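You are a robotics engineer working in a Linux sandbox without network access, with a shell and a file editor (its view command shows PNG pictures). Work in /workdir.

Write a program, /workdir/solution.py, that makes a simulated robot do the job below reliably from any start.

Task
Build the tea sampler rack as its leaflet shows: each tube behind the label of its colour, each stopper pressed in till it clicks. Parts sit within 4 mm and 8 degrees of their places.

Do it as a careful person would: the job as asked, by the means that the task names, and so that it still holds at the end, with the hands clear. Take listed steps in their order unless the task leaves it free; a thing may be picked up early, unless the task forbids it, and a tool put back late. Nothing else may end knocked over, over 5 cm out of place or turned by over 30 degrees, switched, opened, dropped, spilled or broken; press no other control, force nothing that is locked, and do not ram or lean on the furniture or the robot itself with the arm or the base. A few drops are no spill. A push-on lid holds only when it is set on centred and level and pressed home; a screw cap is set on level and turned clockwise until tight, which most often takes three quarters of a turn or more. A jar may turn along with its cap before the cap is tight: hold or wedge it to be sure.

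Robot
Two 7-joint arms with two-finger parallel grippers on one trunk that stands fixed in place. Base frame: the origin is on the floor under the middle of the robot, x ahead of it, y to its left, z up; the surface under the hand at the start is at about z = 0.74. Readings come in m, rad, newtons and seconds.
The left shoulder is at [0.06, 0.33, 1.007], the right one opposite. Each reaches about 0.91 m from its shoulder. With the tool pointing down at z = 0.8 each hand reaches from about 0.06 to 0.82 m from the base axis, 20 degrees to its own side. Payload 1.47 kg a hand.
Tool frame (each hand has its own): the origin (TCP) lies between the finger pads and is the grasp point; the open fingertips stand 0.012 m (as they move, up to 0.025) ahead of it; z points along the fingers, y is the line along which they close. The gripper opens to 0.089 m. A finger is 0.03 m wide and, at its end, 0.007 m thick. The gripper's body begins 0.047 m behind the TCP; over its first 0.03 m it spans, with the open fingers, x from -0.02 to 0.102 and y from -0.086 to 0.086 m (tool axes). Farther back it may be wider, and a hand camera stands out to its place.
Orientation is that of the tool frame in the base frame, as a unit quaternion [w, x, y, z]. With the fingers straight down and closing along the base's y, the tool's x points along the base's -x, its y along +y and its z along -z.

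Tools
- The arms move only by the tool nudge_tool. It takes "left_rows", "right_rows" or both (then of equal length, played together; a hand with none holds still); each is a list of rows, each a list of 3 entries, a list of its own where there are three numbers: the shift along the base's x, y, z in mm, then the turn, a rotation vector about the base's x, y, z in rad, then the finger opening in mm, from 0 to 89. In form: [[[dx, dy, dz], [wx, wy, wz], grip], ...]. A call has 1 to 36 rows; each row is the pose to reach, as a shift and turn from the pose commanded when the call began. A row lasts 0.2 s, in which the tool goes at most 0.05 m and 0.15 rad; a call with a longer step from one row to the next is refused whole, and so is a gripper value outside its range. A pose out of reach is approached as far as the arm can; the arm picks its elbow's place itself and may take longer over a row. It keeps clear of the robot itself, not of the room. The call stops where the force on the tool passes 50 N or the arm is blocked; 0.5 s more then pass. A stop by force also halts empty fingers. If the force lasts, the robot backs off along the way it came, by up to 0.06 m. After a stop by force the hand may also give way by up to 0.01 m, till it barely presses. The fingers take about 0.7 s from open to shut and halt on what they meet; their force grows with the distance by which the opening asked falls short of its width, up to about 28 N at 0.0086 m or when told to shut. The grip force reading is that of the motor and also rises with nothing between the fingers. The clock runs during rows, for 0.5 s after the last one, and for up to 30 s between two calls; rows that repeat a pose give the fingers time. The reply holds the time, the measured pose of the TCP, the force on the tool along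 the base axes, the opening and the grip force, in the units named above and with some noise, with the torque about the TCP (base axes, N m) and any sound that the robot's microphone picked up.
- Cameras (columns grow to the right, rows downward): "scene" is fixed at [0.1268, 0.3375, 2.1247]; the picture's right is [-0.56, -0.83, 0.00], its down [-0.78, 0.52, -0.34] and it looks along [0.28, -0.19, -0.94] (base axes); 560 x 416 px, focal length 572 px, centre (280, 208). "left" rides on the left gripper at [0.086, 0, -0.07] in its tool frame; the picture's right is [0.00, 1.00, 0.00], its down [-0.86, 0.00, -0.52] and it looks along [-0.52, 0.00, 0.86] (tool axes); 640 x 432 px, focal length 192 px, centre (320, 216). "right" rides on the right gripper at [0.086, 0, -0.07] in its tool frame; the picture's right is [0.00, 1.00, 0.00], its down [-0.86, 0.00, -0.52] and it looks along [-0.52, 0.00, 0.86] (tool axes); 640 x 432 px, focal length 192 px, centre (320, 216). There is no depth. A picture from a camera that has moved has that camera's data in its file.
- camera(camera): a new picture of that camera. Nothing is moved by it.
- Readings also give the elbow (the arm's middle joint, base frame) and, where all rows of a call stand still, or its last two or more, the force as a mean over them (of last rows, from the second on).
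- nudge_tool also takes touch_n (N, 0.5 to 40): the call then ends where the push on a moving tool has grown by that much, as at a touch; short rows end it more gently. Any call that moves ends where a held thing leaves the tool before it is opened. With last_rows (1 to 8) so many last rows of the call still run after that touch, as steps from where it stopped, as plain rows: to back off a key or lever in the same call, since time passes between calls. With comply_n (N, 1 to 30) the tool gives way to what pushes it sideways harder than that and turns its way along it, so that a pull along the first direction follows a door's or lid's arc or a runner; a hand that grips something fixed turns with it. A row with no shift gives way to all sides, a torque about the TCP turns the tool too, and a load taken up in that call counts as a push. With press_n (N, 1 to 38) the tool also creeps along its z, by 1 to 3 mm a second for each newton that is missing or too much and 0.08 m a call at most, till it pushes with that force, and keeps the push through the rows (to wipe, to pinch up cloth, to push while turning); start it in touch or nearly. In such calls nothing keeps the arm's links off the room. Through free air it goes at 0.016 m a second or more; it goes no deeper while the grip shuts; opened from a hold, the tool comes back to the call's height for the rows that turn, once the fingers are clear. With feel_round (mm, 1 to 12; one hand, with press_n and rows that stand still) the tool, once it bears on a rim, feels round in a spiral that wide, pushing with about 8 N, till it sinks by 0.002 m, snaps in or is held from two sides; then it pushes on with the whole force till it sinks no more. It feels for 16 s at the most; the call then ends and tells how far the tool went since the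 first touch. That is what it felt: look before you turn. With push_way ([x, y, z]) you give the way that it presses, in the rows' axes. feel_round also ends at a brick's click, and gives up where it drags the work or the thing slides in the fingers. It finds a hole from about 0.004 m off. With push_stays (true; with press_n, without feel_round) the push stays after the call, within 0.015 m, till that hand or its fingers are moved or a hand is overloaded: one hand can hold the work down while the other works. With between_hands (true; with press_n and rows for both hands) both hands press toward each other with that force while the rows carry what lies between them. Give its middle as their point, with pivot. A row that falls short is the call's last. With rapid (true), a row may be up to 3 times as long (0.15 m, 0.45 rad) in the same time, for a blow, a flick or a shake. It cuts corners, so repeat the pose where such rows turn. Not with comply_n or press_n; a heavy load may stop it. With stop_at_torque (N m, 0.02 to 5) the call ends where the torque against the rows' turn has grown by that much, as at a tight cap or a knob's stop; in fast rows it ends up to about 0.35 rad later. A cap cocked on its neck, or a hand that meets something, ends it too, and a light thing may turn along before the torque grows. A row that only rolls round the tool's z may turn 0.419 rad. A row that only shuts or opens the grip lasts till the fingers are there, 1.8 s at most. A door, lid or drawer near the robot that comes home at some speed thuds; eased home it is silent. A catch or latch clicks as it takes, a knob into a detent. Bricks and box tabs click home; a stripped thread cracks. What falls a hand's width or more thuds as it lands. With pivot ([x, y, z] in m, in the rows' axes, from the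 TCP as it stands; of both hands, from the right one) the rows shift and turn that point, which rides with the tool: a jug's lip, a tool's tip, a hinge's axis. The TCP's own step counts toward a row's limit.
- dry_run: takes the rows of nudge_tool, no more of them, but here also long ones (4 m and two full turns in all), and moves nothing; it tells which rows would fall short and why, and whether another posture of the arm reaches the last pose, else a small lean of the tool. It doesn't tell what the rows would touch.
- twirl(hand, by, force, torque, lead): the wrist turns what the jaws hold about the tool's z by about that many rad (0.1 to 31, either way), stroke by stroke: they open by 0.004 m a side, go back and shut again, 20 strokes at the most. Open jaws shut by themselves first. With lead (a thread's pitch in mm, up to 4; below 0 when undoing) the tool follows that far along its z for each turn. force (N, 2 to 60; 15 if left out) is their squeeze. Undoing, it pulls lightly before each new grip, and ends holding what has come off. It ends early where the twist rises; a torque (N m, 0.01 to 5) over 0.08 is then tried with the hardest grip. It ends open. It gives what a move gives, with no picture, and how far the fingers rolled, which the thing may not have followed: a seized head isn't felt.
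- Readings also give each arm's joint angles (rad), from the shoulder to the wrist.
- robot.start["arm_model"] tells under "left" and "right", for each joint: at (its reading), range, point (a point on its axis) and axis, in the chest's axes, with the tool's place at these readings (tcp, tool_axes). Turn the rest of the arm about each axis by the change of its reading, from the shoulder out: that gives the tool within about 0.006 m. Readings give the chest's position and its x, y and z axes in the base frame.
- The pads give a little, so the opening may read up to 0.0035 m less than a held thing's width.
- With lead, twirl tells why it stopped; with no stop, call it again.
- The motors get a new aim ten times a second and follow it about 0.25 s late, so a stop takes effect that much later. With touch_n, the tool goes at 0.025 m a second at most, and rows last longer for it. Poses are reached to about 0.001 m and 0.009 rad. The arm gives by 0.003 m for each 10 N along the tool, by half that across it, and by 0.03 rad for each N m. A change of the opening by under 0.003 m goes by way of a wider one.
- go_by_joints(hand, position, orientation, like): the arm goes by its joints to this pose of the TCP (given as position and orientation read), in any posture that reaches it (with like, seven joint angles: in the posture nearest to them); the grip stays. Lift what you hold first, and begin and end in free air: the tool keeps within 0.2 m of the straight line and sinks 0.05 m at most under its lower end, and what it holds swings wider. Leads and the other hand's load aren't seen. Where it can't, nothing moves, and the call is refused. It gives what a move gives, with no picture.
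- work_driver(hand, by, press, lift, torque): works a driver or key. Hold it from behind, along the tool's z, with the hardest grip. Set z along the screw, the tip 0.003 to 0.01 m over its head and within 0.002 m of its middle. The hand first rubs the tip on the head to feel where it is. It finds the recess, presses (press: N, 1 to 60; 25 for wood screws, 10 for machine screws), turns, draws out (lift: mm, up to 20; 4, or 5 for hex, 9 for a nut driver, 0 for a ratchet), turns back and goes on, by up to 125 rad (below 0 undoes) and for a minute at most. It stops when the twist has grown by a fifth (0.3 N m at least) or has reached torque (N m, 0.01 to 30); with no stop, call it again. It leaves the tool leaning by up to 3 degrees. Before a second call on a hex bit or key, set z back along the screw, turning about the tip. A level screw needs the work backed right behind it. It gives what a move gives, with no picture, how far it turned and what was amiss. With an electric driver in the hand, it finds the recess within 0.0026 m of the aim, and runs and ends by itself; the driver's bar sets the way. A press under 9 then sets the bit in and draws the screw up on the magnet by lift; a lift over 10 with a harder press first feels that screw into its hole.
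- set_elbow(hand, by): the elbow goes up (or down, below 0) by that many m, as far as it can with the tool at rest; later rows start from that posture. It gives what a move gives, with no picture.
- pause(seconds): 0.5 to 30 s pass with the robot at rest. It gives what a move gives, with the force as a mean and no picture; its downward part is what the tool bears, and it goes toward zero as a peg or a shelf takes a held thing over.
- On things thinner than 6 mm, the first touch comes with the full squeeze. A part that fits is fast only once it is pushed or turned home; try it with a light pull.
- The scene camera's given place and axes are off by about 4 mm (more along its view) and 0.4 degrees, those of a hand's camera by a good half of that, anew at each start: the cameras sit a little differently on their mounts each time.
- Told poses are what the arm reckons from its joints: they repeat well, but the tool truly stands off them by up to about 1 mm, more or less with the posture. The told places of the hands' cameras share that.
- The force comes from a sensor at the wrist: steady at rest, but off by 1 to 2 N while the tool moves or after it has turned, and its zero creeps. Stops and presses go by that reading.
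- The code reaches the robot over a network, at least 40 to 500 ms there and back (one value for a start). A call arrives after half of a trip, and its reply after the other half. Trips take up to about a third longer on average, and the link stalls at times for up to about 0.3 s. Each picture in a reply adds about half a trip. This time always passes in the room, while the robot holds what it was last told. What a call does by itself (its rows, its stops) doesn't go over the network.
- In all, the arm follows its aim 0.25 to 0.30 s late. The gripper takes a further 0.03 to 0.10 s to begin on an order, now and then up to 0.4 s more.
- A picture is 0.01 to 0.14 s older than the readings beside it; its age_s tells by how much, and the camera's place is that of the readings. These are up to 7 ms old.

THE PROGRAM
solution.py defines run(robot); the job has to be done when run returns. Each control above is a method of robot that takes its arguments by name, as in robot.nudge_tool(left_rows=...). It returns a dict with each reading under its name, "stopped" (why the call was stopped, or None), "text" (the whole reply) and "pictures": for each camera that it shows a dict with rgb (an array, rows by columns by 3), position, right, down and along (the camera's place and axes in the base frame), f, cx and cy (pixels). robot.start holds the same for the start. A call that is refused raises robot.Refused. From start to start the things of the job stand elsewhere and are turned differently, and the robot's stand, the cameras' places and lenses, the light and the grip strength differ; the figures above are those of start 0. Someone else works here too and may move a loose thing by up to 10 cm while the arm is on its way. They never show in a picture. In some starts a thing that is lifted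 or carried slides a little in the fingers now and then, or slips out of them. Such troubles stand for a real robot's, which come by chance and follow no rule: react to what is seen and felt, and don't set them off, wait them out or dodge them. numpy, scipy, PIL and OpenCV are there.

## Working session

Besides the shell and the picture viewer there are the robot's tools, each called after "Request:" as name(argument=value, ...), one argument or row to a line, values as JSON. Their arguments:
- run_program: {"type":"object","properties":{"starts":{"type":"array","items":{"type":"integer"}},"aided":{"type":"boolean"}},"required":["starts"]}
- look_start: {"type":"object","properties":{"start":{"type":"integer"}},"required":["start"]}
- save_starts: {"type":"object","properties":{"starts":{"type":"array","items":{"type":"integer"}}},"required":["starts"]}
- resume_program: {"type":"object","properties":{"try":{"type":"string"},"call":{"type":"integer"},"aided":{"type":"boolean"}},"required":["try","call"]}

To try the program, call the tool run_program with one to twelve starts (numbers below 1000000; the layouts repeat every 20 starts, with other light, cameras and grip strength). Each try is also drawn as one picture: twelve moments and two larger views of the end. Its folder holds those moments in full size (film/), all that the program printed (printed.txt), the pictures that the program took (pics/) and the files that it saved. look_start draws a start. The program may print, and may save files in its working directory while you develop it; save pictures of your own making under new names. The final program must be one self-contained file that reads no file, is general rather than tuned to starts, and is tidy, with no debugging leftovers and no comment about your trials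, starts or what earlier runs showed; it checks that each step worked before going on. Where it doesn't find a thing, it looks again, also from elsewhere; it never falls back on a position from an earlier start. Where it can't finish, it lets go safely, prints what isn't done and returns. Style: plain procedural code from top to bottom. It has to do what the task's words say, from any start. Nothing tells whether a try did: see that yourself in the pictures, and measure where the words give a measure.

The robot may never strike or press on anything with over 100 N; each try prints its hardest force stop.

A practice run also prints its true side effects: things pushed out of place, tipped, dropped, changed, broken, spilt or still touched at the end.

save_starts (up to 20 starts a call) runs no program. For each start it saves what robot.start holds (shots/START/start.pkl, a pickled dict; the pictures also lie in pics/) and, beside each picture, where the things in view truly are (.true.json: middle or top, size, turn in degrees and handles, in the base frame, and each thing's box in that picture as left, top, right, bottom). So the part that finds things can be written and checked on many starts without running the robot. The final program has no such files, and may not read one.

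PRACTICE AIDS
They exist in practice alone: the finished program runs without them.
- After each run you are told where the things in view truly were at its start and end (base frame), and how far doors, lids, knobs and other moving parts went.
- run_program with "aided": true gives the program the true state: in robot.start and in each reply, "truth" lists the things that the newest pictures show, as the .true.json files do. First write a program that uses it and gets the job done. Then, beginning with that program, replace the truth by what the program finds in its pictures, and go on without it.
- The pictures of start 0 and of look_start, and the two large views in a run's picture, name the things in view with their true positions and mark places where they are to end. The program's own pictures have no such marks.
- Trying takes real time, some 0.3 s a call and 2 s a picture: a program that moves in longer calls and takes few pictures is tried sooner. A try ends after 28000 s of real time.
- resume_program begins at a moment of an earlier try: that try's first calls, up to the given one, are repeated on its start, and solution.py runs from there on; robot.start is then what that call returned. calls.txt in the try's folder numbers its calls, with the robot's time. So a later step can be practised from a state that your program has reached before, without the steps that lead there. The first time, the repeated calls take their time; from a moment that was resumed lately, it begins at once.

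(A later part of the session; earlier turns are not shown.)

Request:
run_program(
  starts=[8,3,9,16],
  aided=true,
)

```text
start 8: the program ran to its end; ended at 856 s after 425 calls; force stops 0; side effects: none; picture: runs/014_start8/film.png
truly, at the start (base frame, m): slate rack foot middle [0.454, -0.099, 0.751], turned -104.0 degrees; rack post middle [0.342, -0.321, 0.779], turned -93.0 degrees; rack post middle [0.451, -0.304, 0.779], turned -113.0 degrees; rack rail middle [0.28, -0.16, 0.745], turned 92.0 degrees; red sample tube middle [0.39, 0.135, 0.803], turned -113.0 degrees; cream sample tube middle [0.35, 0.185, 0.803], turned -113.0 degrees; green sample tube middle [0.414, 0.191, 0.803], turned -113.0 degrees; yellow sample tube middle [0.374, 0.24, 0.803], turned -113.0 degrees; blue sample tube middle [0.437, 0.246, 0.803], turned -113.0 degrees; tube stopper middle [0.404, -0.283, 0.752], turned 49.0 degrees; tube stopper middle [0.29, -0.34, 0.752], turned -117.0 degrees; tube stopper middle [0.359, -0.376, 0.752], turned -97.0 degrees; tube stopper middle [0.412, -0.4, 0.752], turned -83.0 degrees; tube stopper middle [0.516, -0.321, 0.752], turned -94.0 degrees; filling block middle [0.388, 0.201, 0.754], turned -113.0 degrees; leaflet middle [0.681, -0.32, 0.873], turned 90.0 degrees
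truly, at the end (base frame, m): slate rack foot middle [0.454, -0.099, 0.751], turned -104.0 degrees; rack post middle [0.426, -0.213, 0.787], turned -77.0 degrees; rack post middle [0.482, 0.016, 0.787], turned -53.0 degrees; rack rail middle [0.455, -0.099, 0.817], turned 76.0 degrees; red sample tube middle [0.474, -0.017, 0.805], turned -104.0 degrees; cream sample tube middle [0.465, -0.058, 0.805], turned -104.0 degrees; green sample tube middle [0.454, -0.098, 0.805], turned -104.0 degrees; yellow sample tube middle [0.445, -0.139, 0.805], turned -104.0 degrees; blue sample tube middle [0.435, -0.18, 0.805], turned -104.0 degrees; tube stopper middle [0.404, -0.283, 0.752], turned 49.0 degrees; tube stopper middle [0.29, -0.34, 0.752], turned -117.0 degrees; tube stopper middle [0.359, -0.376, 0.752], turned -97.0 degrees; tube stopper middle [0.412, -0.4, 0.752], turned -83.0 degrees; tube stopper middle [0.516, -0.321, 0.752], turned -94.0 degrees; filling block middle [0.388, 0.201, 0.754], turned -113.0 degrees; mini tea cake middle [0.4, 0.69, 0.75], turned -75.0 degrees
[158] Trouble: the stopper is not between the fingers.
[180] Trouble: the stopper is not between the fingers.
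[202] Trouble: the stopper is not between the fingers.
[225] Trouble: the stopper is not between the fingers.
[248] Trouble: the stopper is not between the fingers.
[270] Trouble: the stopper is not between the fingers.
[293] Trouble: the stopper is not between the fingers.
[316] Trouble: the stopper is not between the fingers.
[339] Trouble: the stopper is not between the fingers.
[362] Trouble: the stopper is not between the fingers.
[385] Trouble: the stopper is not between the fingers.
[407] Trouble: the stopper is not between the fingers.
[425] Not done: stopper, stopper, stopper, stopper, stopper
built 8, t=856, real 948 s

start 3: the program ran to its end; ended at 1318 s after 461 calls; force stops 0; side effects: none; picture: runs/014_start3/film.png
truly, at the start (base frame, m): slate rack foot middle [0.387, 0.004, 0.751], turned -108.0 degrees; rack post middle [0.295, -0.212, 0.779], turned -74.0 degrees; rack post middle [0.394, -0.172, 0.779], turned -59.0 degrees; rack rail middle [0.529, -0.029, 0.745], turned -88.0 degrees; red sample tube middle [0.538, 0.246, 0.803], turned -88.0 degrees; cream sample tube middle [0.482, 0.274, 0.803], turned -88.0 degrees; green sample tube middle [0.537, 0.305, 0.803], turned -88.0 degrees; yellow sample tube middle [0.48, 0.334, 0.803], turned -88.0 degrees; blue sample tube middle [0.535, 0.365, 0.803], turned -88.0 degrees; tube stopper middle [0.399, -0.224, 0.752], turned -57.0 degrees; tube stopper middle [0.464, -0.178, 0.752], turned -69.0 degrees; tube stopper middle [0.542, -0.288, 0.752], turned -121.0 degrees; tube stopper middle [0.34, -0.299, 0.752], turned -103.0 degrees; tube stopper middle [0.402, -0.301, 0.752], turned -152.0 degrees; filling block middle [0.509, 0.305, 0.754], turned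 -88.0 degrees; leaflet middle [0.707, 0.221, 0.873], turned -93.0 degrees
truly, at the end (base frame, m): slate rack foot middle [0.384, -0.002, 0.751], turned -109.0 degrees; rack post middle [0.345, -0.114, 0.787], turned 59.0 degrees; rack post middle [0.422, 0.11, 0.787], turned -4.0 degrees; rack rail middle [0.383, -0.002, 0.817], turned -109.0 degrees; red sample tube middle [0.411, 0.077, 0.805], turned -108.0 degrees; cream sample tube middle [0.608, -0.054, 0.755], turned 147.0 degrees; green sample tube middle [0.537, 0.305, 0.803], turned -88.0 degrees; yellow sample tube middle [0.48, 0.334, 0.803], turned -88.0 degrees; blue sample tube middle [0.535, 0.365, 0.803], turned -88.0 degrees; tube stopper middle [0.399, -0.224, 0.752], turned -57.0 degrees; tube stopper middle [0.464, -0.178, 0.752], turned -69.0 degrees; tube stopper middle [0.542, -0.288, 0.752], turned -121.0 degrees; tube stopper middle [0.341, -0.296, 0.752], turned -103.0 degrees; tube stopper middle [0.402, -0.301, 0.752], turned -152.0 degrees; filling block middle [0.509, 0.305, 0.754], turned -88.0 degrees
[57] Trouble: the post does not sit in its place.
[239] Trouble: there is no tube where one seemed to be.
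[266] Trouble: there is no tube where one seemed to be.
[289] Trouble: there is no tube where one seemed to be.
[310] Trouble: there is no tube where one seemed to be.
[334] Trouble: there is no tube where one seemed to be.
[367] Trouble: there is no tube where one seemed to be.
[400] Trouble: there is no tube where one seemed to be.
[416] Trouble: no loose tube is to be seen.
[432] Trouble: no loose tube is to be seen.
[458] Trouble: there is no tube where one seemed to be.
[460] Not done: tube, tube, tube, tube, stopper, stopper, stopper, stopper, 
built 4, t=1318, real 1802 s

start 9: the program ran to its end; ended at 1347 s after 429 calls; force stops 0; side effects: ws white on the floor; picture: runs/014_start9/film.png
truly, at the start (base frame, m): slate rack foot middle [0.502, 0.043, 0.751], turned 55.0 degrees; rack post middle [0.519, -0.126, 0.779], turned -104.0 degrees; rack post middle [0.496, -0.219, 0.779], turned -84.0 degrees; rack rail middle [0.657, 0.111, 0.745], turned -91.0 degrees; red sample tube middle [0.456, 0.289, 0.803], turned -125.0 degrees; cream sample tube middle [0.427, 0.345, 0.803], turned -125.0 degrees; green sample tube middle [0.491, 0.338, 0.803], turned -125.0 degrees; yellow sample tube middle [0.462, 0.395, 0.803], turned -125.0 degrees; blue sample tube middle [0.525, 0.388, 0.803], turned -125.0 degrees; tube stopper middle [0.691, -0.072, 0.752], turned -126.0 degrees; tube stopper middle [0.551, -0.179, 0.752], turned -72.0 degrees; tube stopper middle [0.446, -0.271, 0.752], turned 177.0 degrees; tube stopper middle [0.677, -0.139, 0.752], turned -56.0 degrees; tube stopper middle [0.644, -0.247, 0.752], turned -100.0 degrees; filling block middle [0.468, 0.354, 0.754], turned -125.0 degrees; leaflet middle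 [0.831, -0.12, 0.873], turned 90.0 degrees
truly, at the end (base frame, m): slate rack foot middle [0.502, 0.043, 0.751], turned 55.0 degrees; rack post middle [0.57, 0.14, 0.787], turned -49.0 degrees; rack post middle [0.435, -0.054, 0.787], turned -59.0 degrees; rack rail middle [0.502, 0.043, 0.817], turned -125.0 degrees; red sample tube middle [0.454, -0.026, 0.805], turned 148.0 degrees; cream sample tube middle [0.262, 0.146, 0.013], turned 111.0 degrees; green sample tube middle [0.491, 0.338, 0.803], turned -125.0 degrees; yellow sample tube middle [0.462, 0.395, 0.803], turned -125.0 degrees; blue sample tube middle [0.525, 0.388, 0.803], turned -125.0 degrees; tube stopper middle [0.691, -0.072, 0.752], turned -126.0 degrees; tube stopper middle [0.551, -0.179, 0.752], turned -72.0 degrees; tube stopper middle [0.446, -0.271, 0.752], turned 177.0 degrees; tube stopper middle [0.677, -0.139, 0.752], turned -56.0 degrees; tube stopper middle [0.644, -0.247, 0.752], turned -100.0 degrees; filling block middle [0.468, 0.354, 0.754], turned -125.0 degrees
[218] Trouble: no loose tube is to be seen.
[244] Trouble: the tube is not where it was.
[261] Trouble: no loose tube is to be seen.
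[284] Trouble: there is no tube where one seemed to be.
[301] Trouble: no loose tube is to be seen.
[325] Trouble: there is no tube where one seemed to be.
[350] Trouble: there is no tube where one seemed to be.
[369] Trouble: no loose tube is to be seen.
[392] Trouble: there is no tube where one seemed to be.
[409] Trouble: no loose tube is to be seen.
[427] Not done: tube, tube, tube, tube, stopper, stopper, stopper, stopper, 
built 4, t=1347, real 1846 s

start 16: the program ran to its end; ended at 1332 s after 497 calls; force stops 0; side effects: none; picture: runs/014_start16/film.png
truly, at the start (base frame, m): slate rack foot middle [0.35, 0.079, 0.751], turned 85.0 degrees; rack post middle [0.344, -0.128, 0.779], turned -127.0 degrees; rack post middle [0.346, -0.275, 0.779], turned -79.0 degrees; rack rail middle [0.48, -0.029, 0.745], turned 105.0 degrees; red sample tube middle [0.497, 0.305, 0.803], turned -66.0 degrees; cream sample tube middle [0.433, 0.31, 0.803], turned -66.0 degrees; green sample tube middle [0.472, 0.36, 0.803], turned -66.0 degrees; yellow sample tube middle [0.409, 0.365, 0.803], turned -66.0 degrees; blue sample tube middle [0.448, 0.415, 0.803], turned -66.0 degrees; tube stopper middle [0.345, -0.204, 0.752], turned -148.0 degrees; tube stopper middle [0.408, -0.234, 0.752], turned 81.0 degrees; tube stopper middle [0.371, -0.317, 0.752], turned -77.0 degrees; tube stopper middle [0.53, -0.219, 0.752], turned -97.0 degrees; tube stopper middle [0.54, -0.27, 0.752], turned -89.0 degrees; filling block middle [0.447, 0.349, 0.754], turned -66.0 degrees; leaflet middle [0.681, -0.17, 0.873], turned 90.0 degrees
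truly, at the end (base frame, m): slate rack foot middle [0.35, 0.079, 0.751], turned 85.0 degrees; rack post middle [0.34, -0.039, 0.787], turned -116.0 degrees; rack post middle [0.36, 0.197, 0.787], turned -7.0 degrees; rack rail middle [0.35, 0.079, 0.817], turned 85.0 degrees; red sample tube middle [0.343, -0.004, 0.805], turned -95.0 degrees; cream sample tube middle [0.346, 0.037, 0.805], turned -95.0 degrees; green sample tube middle [0.35, 0.079, 0.805], turned -85.0 degrees; yellow sample tube middle [0.353, 0.121, 0.805], turned -85.0 degrees; blue sample tube middle [0.358, 0.162, 0.805], turned -95.0 degrees; tube stopper middle [0.4, -0.133, 0.752], turned 126.0 degrees; tube stopper middle [0.343, -0.004, 0.864], turned 61.0 degrees; tube stopper middle [0.479, 0.019, 0.752], turned -113.0 degrees; tube stopper middle [0.53, -0.219, 0.752], turned -97.0 degrees; tube stopper middle [0.54, -0.27, 0.752], turned -89.0 degrees; filling block middle [0.447, 0.349, 0.754], turned -66.0 degrees; leaflet middle [0.692, 0.315, 0.873], turned -95.0 degrees
[350] Trouble: the stopper is not between the fingers.
[448] Trouble: the stopper is not where it was.
[464] A stopper is not seen in its place.
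[464] A tube is not seen in its place.
[464] A tube is not seen in its place.
[464] A tube is not seen in its place.
[464] A tube is not seen in its place.
[471] Trouble: there is no tube where one seemed to be.
[496] Not done: tube, tube, tube, tube, stopper, stopper, stopper, stopper, 
built 4, t=1332, real 1897 s
```

```bash
cd /workdir/dev; ls; wc -l p*.py log.py; cat nn.sh; cat log.py
```

```text
bak1
bak2
bak3
base.py
build.sh
c012.pkl
c1.py
calls.py
cases.pkl
cases.py
cases2.py
data.py
e1.py
ed.py
g2.py
g3.py
gather.py
log.py
m1.py
m2.py
mont.py
nn.sh
off.py
p0_head.py
p1_motion.py
p2_vision.py
p3_plan.py
p4_task.py
show.py
slides.py
t1.py
t10.py
t11.py
t12.py
t13.py
t14.py
t15.py
t16.py
t17.py
t18.py
t19.py
t2.py
t20.py
t21.py
t22.py
t23.py
t24.py
t3.py
t4.py
t5.py
t6.py
t7.py
t8.py
t9.py
vis.py
z1.py
z2.py
z3.py
   56 p0_head.py
  120 p1_motion.py
  529 p2_vision.py
  190 p3_plan.py
  648 p4_task.py
   79 log.py
 1622 total
#!/bin/sh
# short notes of a run
grep -v 'stray?\|^\S* calibrated\|^\S* rack \|^\S* seated\|^\S* opening\|TRUTH seat\|^\S* lower\|force on the tool changed by as much as was asked;$\|^\S* votes\|^\S* block' /workdir/runs/$1/notes.txt | grep -v '^\S*    t=.*heard=None stopped=stopped in row [0-9]* ([a-z]* hand): the force' | sed -e "s/\['red', 'cream', 'green', 'yellow', 'blue'\]//" -e "s/('[a-z]*', '[a-z]*', \[[^]]*\], [0-9.]*, '')[, ]*//g" -e 's/ \[[-0-9., ]*\]$//' | cut -c1-${2:-130}


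# ---- DEV HARNESS ----
import pickle as _pickle, time as _time, builtins as _b
DROPS = {"post": 0, "rail": 0, "tube": 2, "stopper": 2}
LAST_STEP = 13
TIME_OUT = 1300
_dev = {}
def note(*a):
    if 'nf' not in _dev: _dev['nf'] = open('notes.txt', 'w')
    _b.print('[%d]' % _dev.get('n', 0), *a, file=_dev['nf'], flush=True)
def print(*a):
    note('PRINT', *a)
    s = ' '.join(map(str, a))[:70]
    if 'slipped' not in s or not any(DROPS.values()): _b.print('[%d]' % _dev.get('n', 0), s)
def dev_stop():
    return len(state['built']) >= LAST_STEP or state['reply']['t'] > TIME_OUT
def truth_note(hand, seat=None, everything=False):
    tr = _dev.get('truth')
    if not tr: return
    if everything:
        P = tool_pose(hand)[0]
        note('TRUTH', [(t['name'][-7:], t['centre'], t['tilt']) for t in tr if t.get('tilt') or np.hypot(*(t['centre'] - P)[:2]) < 0.03]); return
    p = seat or held_parts(hand)[0]
    c = middle_of(p)
    ts = [t for t in tr if t['name'].endswith(p['kind'])]
    if not ts: return
    t = min(ts, key=lambda t: np.linalg.norm(c - t['centre']))
    e = 1000 * (np.array(t['centre']) - c)
    note('TRUTH', 'seat' if seat else 'held', p['kind'], np.round(e if seat else e @ tool_pose(hand)[1], 1), 'tilt', t['tilt'], 'thought %.0f' % np.degrees(np.arccos(min(1, p['axes'][2, 2]))))
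class _Logged:
    def __init__(self, robot):
        self._r = robot; self.start = robot.start; self.Refused = robot.Refused
        self.f = open('log.pkl', 'wb'); _dev['n'] = 0
        _dev['rng'] = np.random.default_rng(int(robot.start['pictures']['left']['rgb'].sum()))
        _dev['left'] = dict(DROPS)
        self._dump('start', {}, robot.start)
    def _dump(self, name, kw, r):
        r = dict(r); r['pictures'] = {c: {**p, 'rgb': cv2.imencode('.png', p['rgb'])[1]} for c, p in r.get('pictures', {}).items()}
        if name == 'camera':
            r['state'] = {k: v for k, v in state.items() if k not in ('reply', 'first views')}
            _dev['truth'] = r.get('truth')
        _pickle.dump((name, kw, r), self.f); self.f.flush()
    def _maybe_drop(self, name, fn, kw):
        h = state.get('held')
        if name == 'nudge_tool' and h and _dev.get('carrying') and _dev['left'][h['kind']] and set(kw) == {h['hand'] + '_rows'}:
            key = h['hand'] + '_rows'; rows = kw[key]
            if len(rows) > 8 and _dev["rng"].random() < (0.8 if h["kind"] in ("post", "rail") else 0.45):
                k = int(_dev['rng'].integers(1, len(rows) - 1)); _dev['left'][h['kind']] -= 1; _dev['dropped'] = 1
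                wide = 1000 * SIZE[h['kind']][1] + 8
                fn(**{key: rows[:k] + [[a, b, wide] for a, b, _ in rows[k:k + 3]]})
                r = dict(fn(**{key: [[[0, 0, z], [0, 0, 0], wide] for z in (20, 40, 60, 60)] + [[[0, 0, 60], [0, 0, 0], 0.0]]})); r['stopped'] = 'DEV DROP'
                note('DEV DROP', h['kind'], h['colour'], 'row', k, 'of', len(rows), np.round(state['aim'][h['hand']]['point'] + 0.001 * np.array(rows[k][0]) - GRASP[h['kind']] * UP, 3))
                return r
        return fn(**kw)
    def __getattr__(self, name):
        fn = getattr(self._r, name)
        def call(**kw):
            r = self._maybe_drop(name, fn, kw); _dev['n'] += 1
            self._dump(name, kw, r)
            if r.get('heard') or r.get('stopped'): note('   t=%s heard=%s stopped=%s' % (r.get('t'), r.get('heard'), str(r.get('stopped'))[:80]))
            return r
        return call
_fit_in = fit_in
def fit_in(robot, slot):
    _dev['carrying'] = True
    try: _fit_in(robot, slot)
    finally: _dev['carrying'] = False
_lower = lower
def lower(robot, origin, yaw, force):
    if not _dev.get('carrying') and _dev.get('truth'): look(robot, state['held']['hand']); truth_note(state['held']['hand'])
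    return _lower(robot, origin, yaw, force)
_run = run
def run(robot):
    t0 = _time.time()
    try:
        _run(_Logged(robot))
    finally:
        _b.print('built %d, t=%.0f, real %.0f s' % (len(state.get('built', [])), state['reply']['t'], _time.time() - t0))
```

```bash
cd /workdir/dev; cat p0_head.py p1_motion.py
```

```text
"""Builds the tea sampler rack: posts, rail, tubes and stoppers, in the leaflet's order."""
from itertools import product

import cv2
import numpy as np
from scipy.optimize import least_squares, linear_sum_assignment
from scipy.spatial.transform import Rotation

TABLE = 0.74
UP = np.array([0.0, 0.0, 1.0])
SIDE = {"left": 1, "right": -1}
OTHER = {"left": "right", "right": "left"}
SHOULDER = {"left": np.array([0.06, 0.33, 1.007]), "right": np.array([0.06, -0.33, 1.007])}

# The kit, in metres. A part's origin is the middle of its underside.
SOCKETS = [(x, 0.0) for x in (-0.084, -0.042, 0.0, 0.042, 0.084)]
POST_HOLES = [(-0.1185, 0.0), (0.1185, 0.0)]
BLOCK_HOLES = [(0.06, 0.028), (0.03, -0.028), (0.0, 0.028), (-0.03, -0.028), (-0.06, 0.028)]
LABEL_OFFSET = -0.029
SIZE = {"foot": (0.270, 0.080, 0.022), "rail": (0.264, 0.042, 0.010), "block": (0.170, 0.106, 0.028),
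        "post": (0.016, 0.016, 0.078), "stopper": (0.028, 0.028, 0.024), "tube": (0.025, 0.025, 0.115)}
HOLES = {"foot": [(*at, 0.01325) for at in SOCKETS] + [(*at, 0.0085) for at in POST_HOLES],
         "rail": [(*at, 0.0135) for at in SOCKETS] + [(*at, 0.0046) for at in POST_HOLES],
         "block": []}
PITS = {**HOLES, "block": [(*at, 0.0135) for at in BLOCK_HOLES]}
# Round parts as cylinders of (from, to, radius, colour), the most telling one first.
ROUND = {"post": [(0.001, 0.063, 0.008, "beech"), (0.063, 0.076, 0.004, "beech")],
         "stopper": [(0.012, 0.0225, 0.0138, "walnut"), (0.002, 0.012, 0.010, "beech")],
         "tube": [(0.002, 0.075, 0.0115, "tea"), (0.075, 0.105, 0.0125, "band")]}
BAND = ROUND["tube"][1]
IN_BLOCK = 0.006
RAIL_STEP = ("rail", (0.0, 0.0))
STEPS = [("post", slot) for slot in POST_HOLES] + [RAIL_STEP] + [(kind, slot) for kind in ("tube", "stopper") for slot in SOCKETS]
# The grasp point and the seat in the rack, as heights over the part's underside and over the table.
GRASP = {"post": 0.060, "rail": 0.026, "tube": 0.106, "stopper": 0.032}
SEAT = {"post": 0.008, "rail": 0.072, "tube": 0.008, "stopper": 0.1125}
# How far a part goes in from where it first meets the rack.
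DEPTH = {"post": 0.014, "rail": 0.014, "tube": 0.074, "stopper": 0.011}
# How far the hand may lean just over the table, and from what tilt a part that is let go still rights itself.
LEAST_LEAN = -0.6
MOST_LEAN = {"post": 1.15, "rail": 0.6, "tube": 1.3, "stopper": 0.9}
RIGHTS_ITSELF = {"post": 0.06, "rail": 0.2, "tube": 0.06, "stopper": 0.3}
# Colours as the logarithms of red to green and of green to blue.
COLOURS = {"red": (0.8, 0.08), "cream": (0.07, 0.05), "green": (-0.27, 0.37), "yellow": (0.22, 0.92),
           "blue": (-0.27, -0.25)}
CRUISE, CARRY = TABLE + 0.15, TABLE + 0.042
# Places of the left hand as (x, y, yaw), mirrored for the right one.
OVERVIEWS = [((0.52, 0.16, 0.3), (0.37, 0.27, 0.3)), ((0.5, 0.22, 0.3), (0.3, 0.17, 0.1)), ((0.46, 0.08, 0.0), (0.32, 0.36, 0.5))]
WORK_AREA = ((0.12, -0.62), (0.84, 0.62))

state = {}


class Trouble(Exception):
    """A step did not work out and has to be begun again."""


# ---------------------------------------------------------------- geometry

def heading(yaw):
    return np.array([np.cos(yaw), np.sin(yaw), 0.0])


def at_height(point, z):
    return np.array([point[0], point[1], z])


def wrap(angle, period=2 * np.pi):
    return (angle + period / 2) % period - period / 2


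def tool_axes(yaw, lean=0.0):
    """Fingers down, camera looking along yaw; a positive lean lifts the camera's side."""
    return Rotation.from_euler("ZY", [yaw, np.pi + lean]).as_matrix()


def fingertip(opening):
    """How far the fingertips stand ahead of the grasp point."""
    return np.sqrt(0.055 ** 2 - (opening / 2 - 0.009) ** 2) - 0.030


def bearing(hand, point):
    away = point - SHOULDER[hand]
    return np.arctan2(away[1], away[0])


def wrist_turn(hand, point, yaw):
    """The last joint's turn from its stop, where the camera faces the shoulder."""
    return SIDE[hand] * (yaw - bearing(hand, point))


def longest_reach(z):
    return np.sqrt(0.635 ** 2 - (z + 0.247 - SHOULDER["left"][2]) ** 2) + 0.076


def spare_reach(hand, point):
    return longest_reach(point[2]) - np.hypot(*(point - SHOULDER[hand])[:2])


def within_reach(hand, point, spare=0.02):
    short = max(0.0, spare - spare_reach(hand, point))
    return point - short * heading(bearing(hand, point))


# ---------------------------------------------------------------- moving

def tool_pose(hand):
    reply = state["reply"]
    w, x, y, z = reply[hand + "_orientation"]
    return np.array(reply[hand + "_position"]), Rotation.from_quat([x, y, z, w]).as_matrix()


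def opening(hand):
    return state["reply"][hand + "_opening"]


def aim_at_reading(hand):
    """Takes the measured pose for the commanded one, with the yaw counted through full turns by the last joint."""
    point, axes = tool_pose(hand)
    yaw = np.arctan2(-axes[0, 1], axes[1, 1])
    turn = state["reply"][hand + "_joint angles"][6] + np.pi
    yaw += 2 * np.pi * SIDE[hand] * round((turn - wrist_turn(hand, point, yaw)) / (2 * np.pi))
    state["aim"][hand].update(point=point, axes=axes, yaw=yaw, lean=np.arcsin(axes[2, 0]))


def send(robot, hand, poses, **options):
    """One call through poses of (point, yaw, lean); keeps track of the commanded pose."""
    aim = state["aim"][hand]
    rows, frames = [], [aim["axes"]]
    for point, yaw, lean in poses:
        step = Rotation.from_matrix(tool_axes(yaw, lean) @ frames[-1].T).as_rotvec()
        frames.append(Rotation.from_rotvec(step * 0.145 / max(np.linalg.norm(step), 0.145)).as_matrix() @ frames[-1])
        turn = Rotation.from_matrix(frames[-1] @ aim["axes"].T).as_rotvec()
        rows.append([(1000 * (point - aim["point"])).tolist(), turn.tolist(), float(1000 * aim["grip"])])
    reply = state["reply"] = robot.nudge_tool(**{hand + "_rows": rows}, **options)
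    point, axes = tool_pose(hand)
    lag = [np.linalg.norm(point - pose[0]) + 0.1 * np.linalg.norm(axes - frame) for pose, frame in zip(poses, frames[1:])]
    last = int(np.argmin(lag)) if reply["stopped"] else len(poses) - 1
    goal, yaw, lean = poses[last]
    aim.update(point=goal, axes=frames[last + 1], yaw=yaw, lean=lean)
    if "row's line" in (reply["stopped"] or ""):
        aim["point"] = at_height(goal, point[2]) if np.hypot(*(point - goal)[:2]) < 0.003 else point
    elif reply["stopped"]:
        aim.update(point=point, axes=axes)
    return reply


def poses_through(stations, step):
    """Poses along straight lines through stations of (point, yaw, lean), slowing down at each."""
    poses = []
    for first, last in zip(stations, stations[1:]):
        shift, turn, tilt = (b - a for a, b in zip(first, last))
        count = int(np.ceil(max(np.linalg.norm(shift) / step, np.hypot(turn, tilt) / 0.135, 1)))
        shares = np.cumsum([0.5] + [1] * (count - 1) + [0.5]) / count
        poses += [(first[0] + s * shift, first[1] + s * turn, first[2] + s * tilt) for s in shares]
    return poses


def aimed_pose(hand, rise=0.0):
    aim = state["aim"][hand]
    return aim["point"] + rise * UP, aim["yaw"], aim["lean"]


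def follow(robot, hand, poses, **options):
    while poses:
        _, yaw, lean = aimed_pose(hand)
        count = sum(np.cumprod([np.hypot(y - yaw, l - lean) < 2.9 for _, y, l in poses[:36]]))
        reply = send(robot, hand, poses[:count], **options)
        if reply["stopped"]:
            break
        poses = poses[count:]
    return reply


def travel(robot, hand, stations, step, **options):
    return follow(robot, hand, poses_through([aimed_pose(hand)] + stations, step), **options)
```

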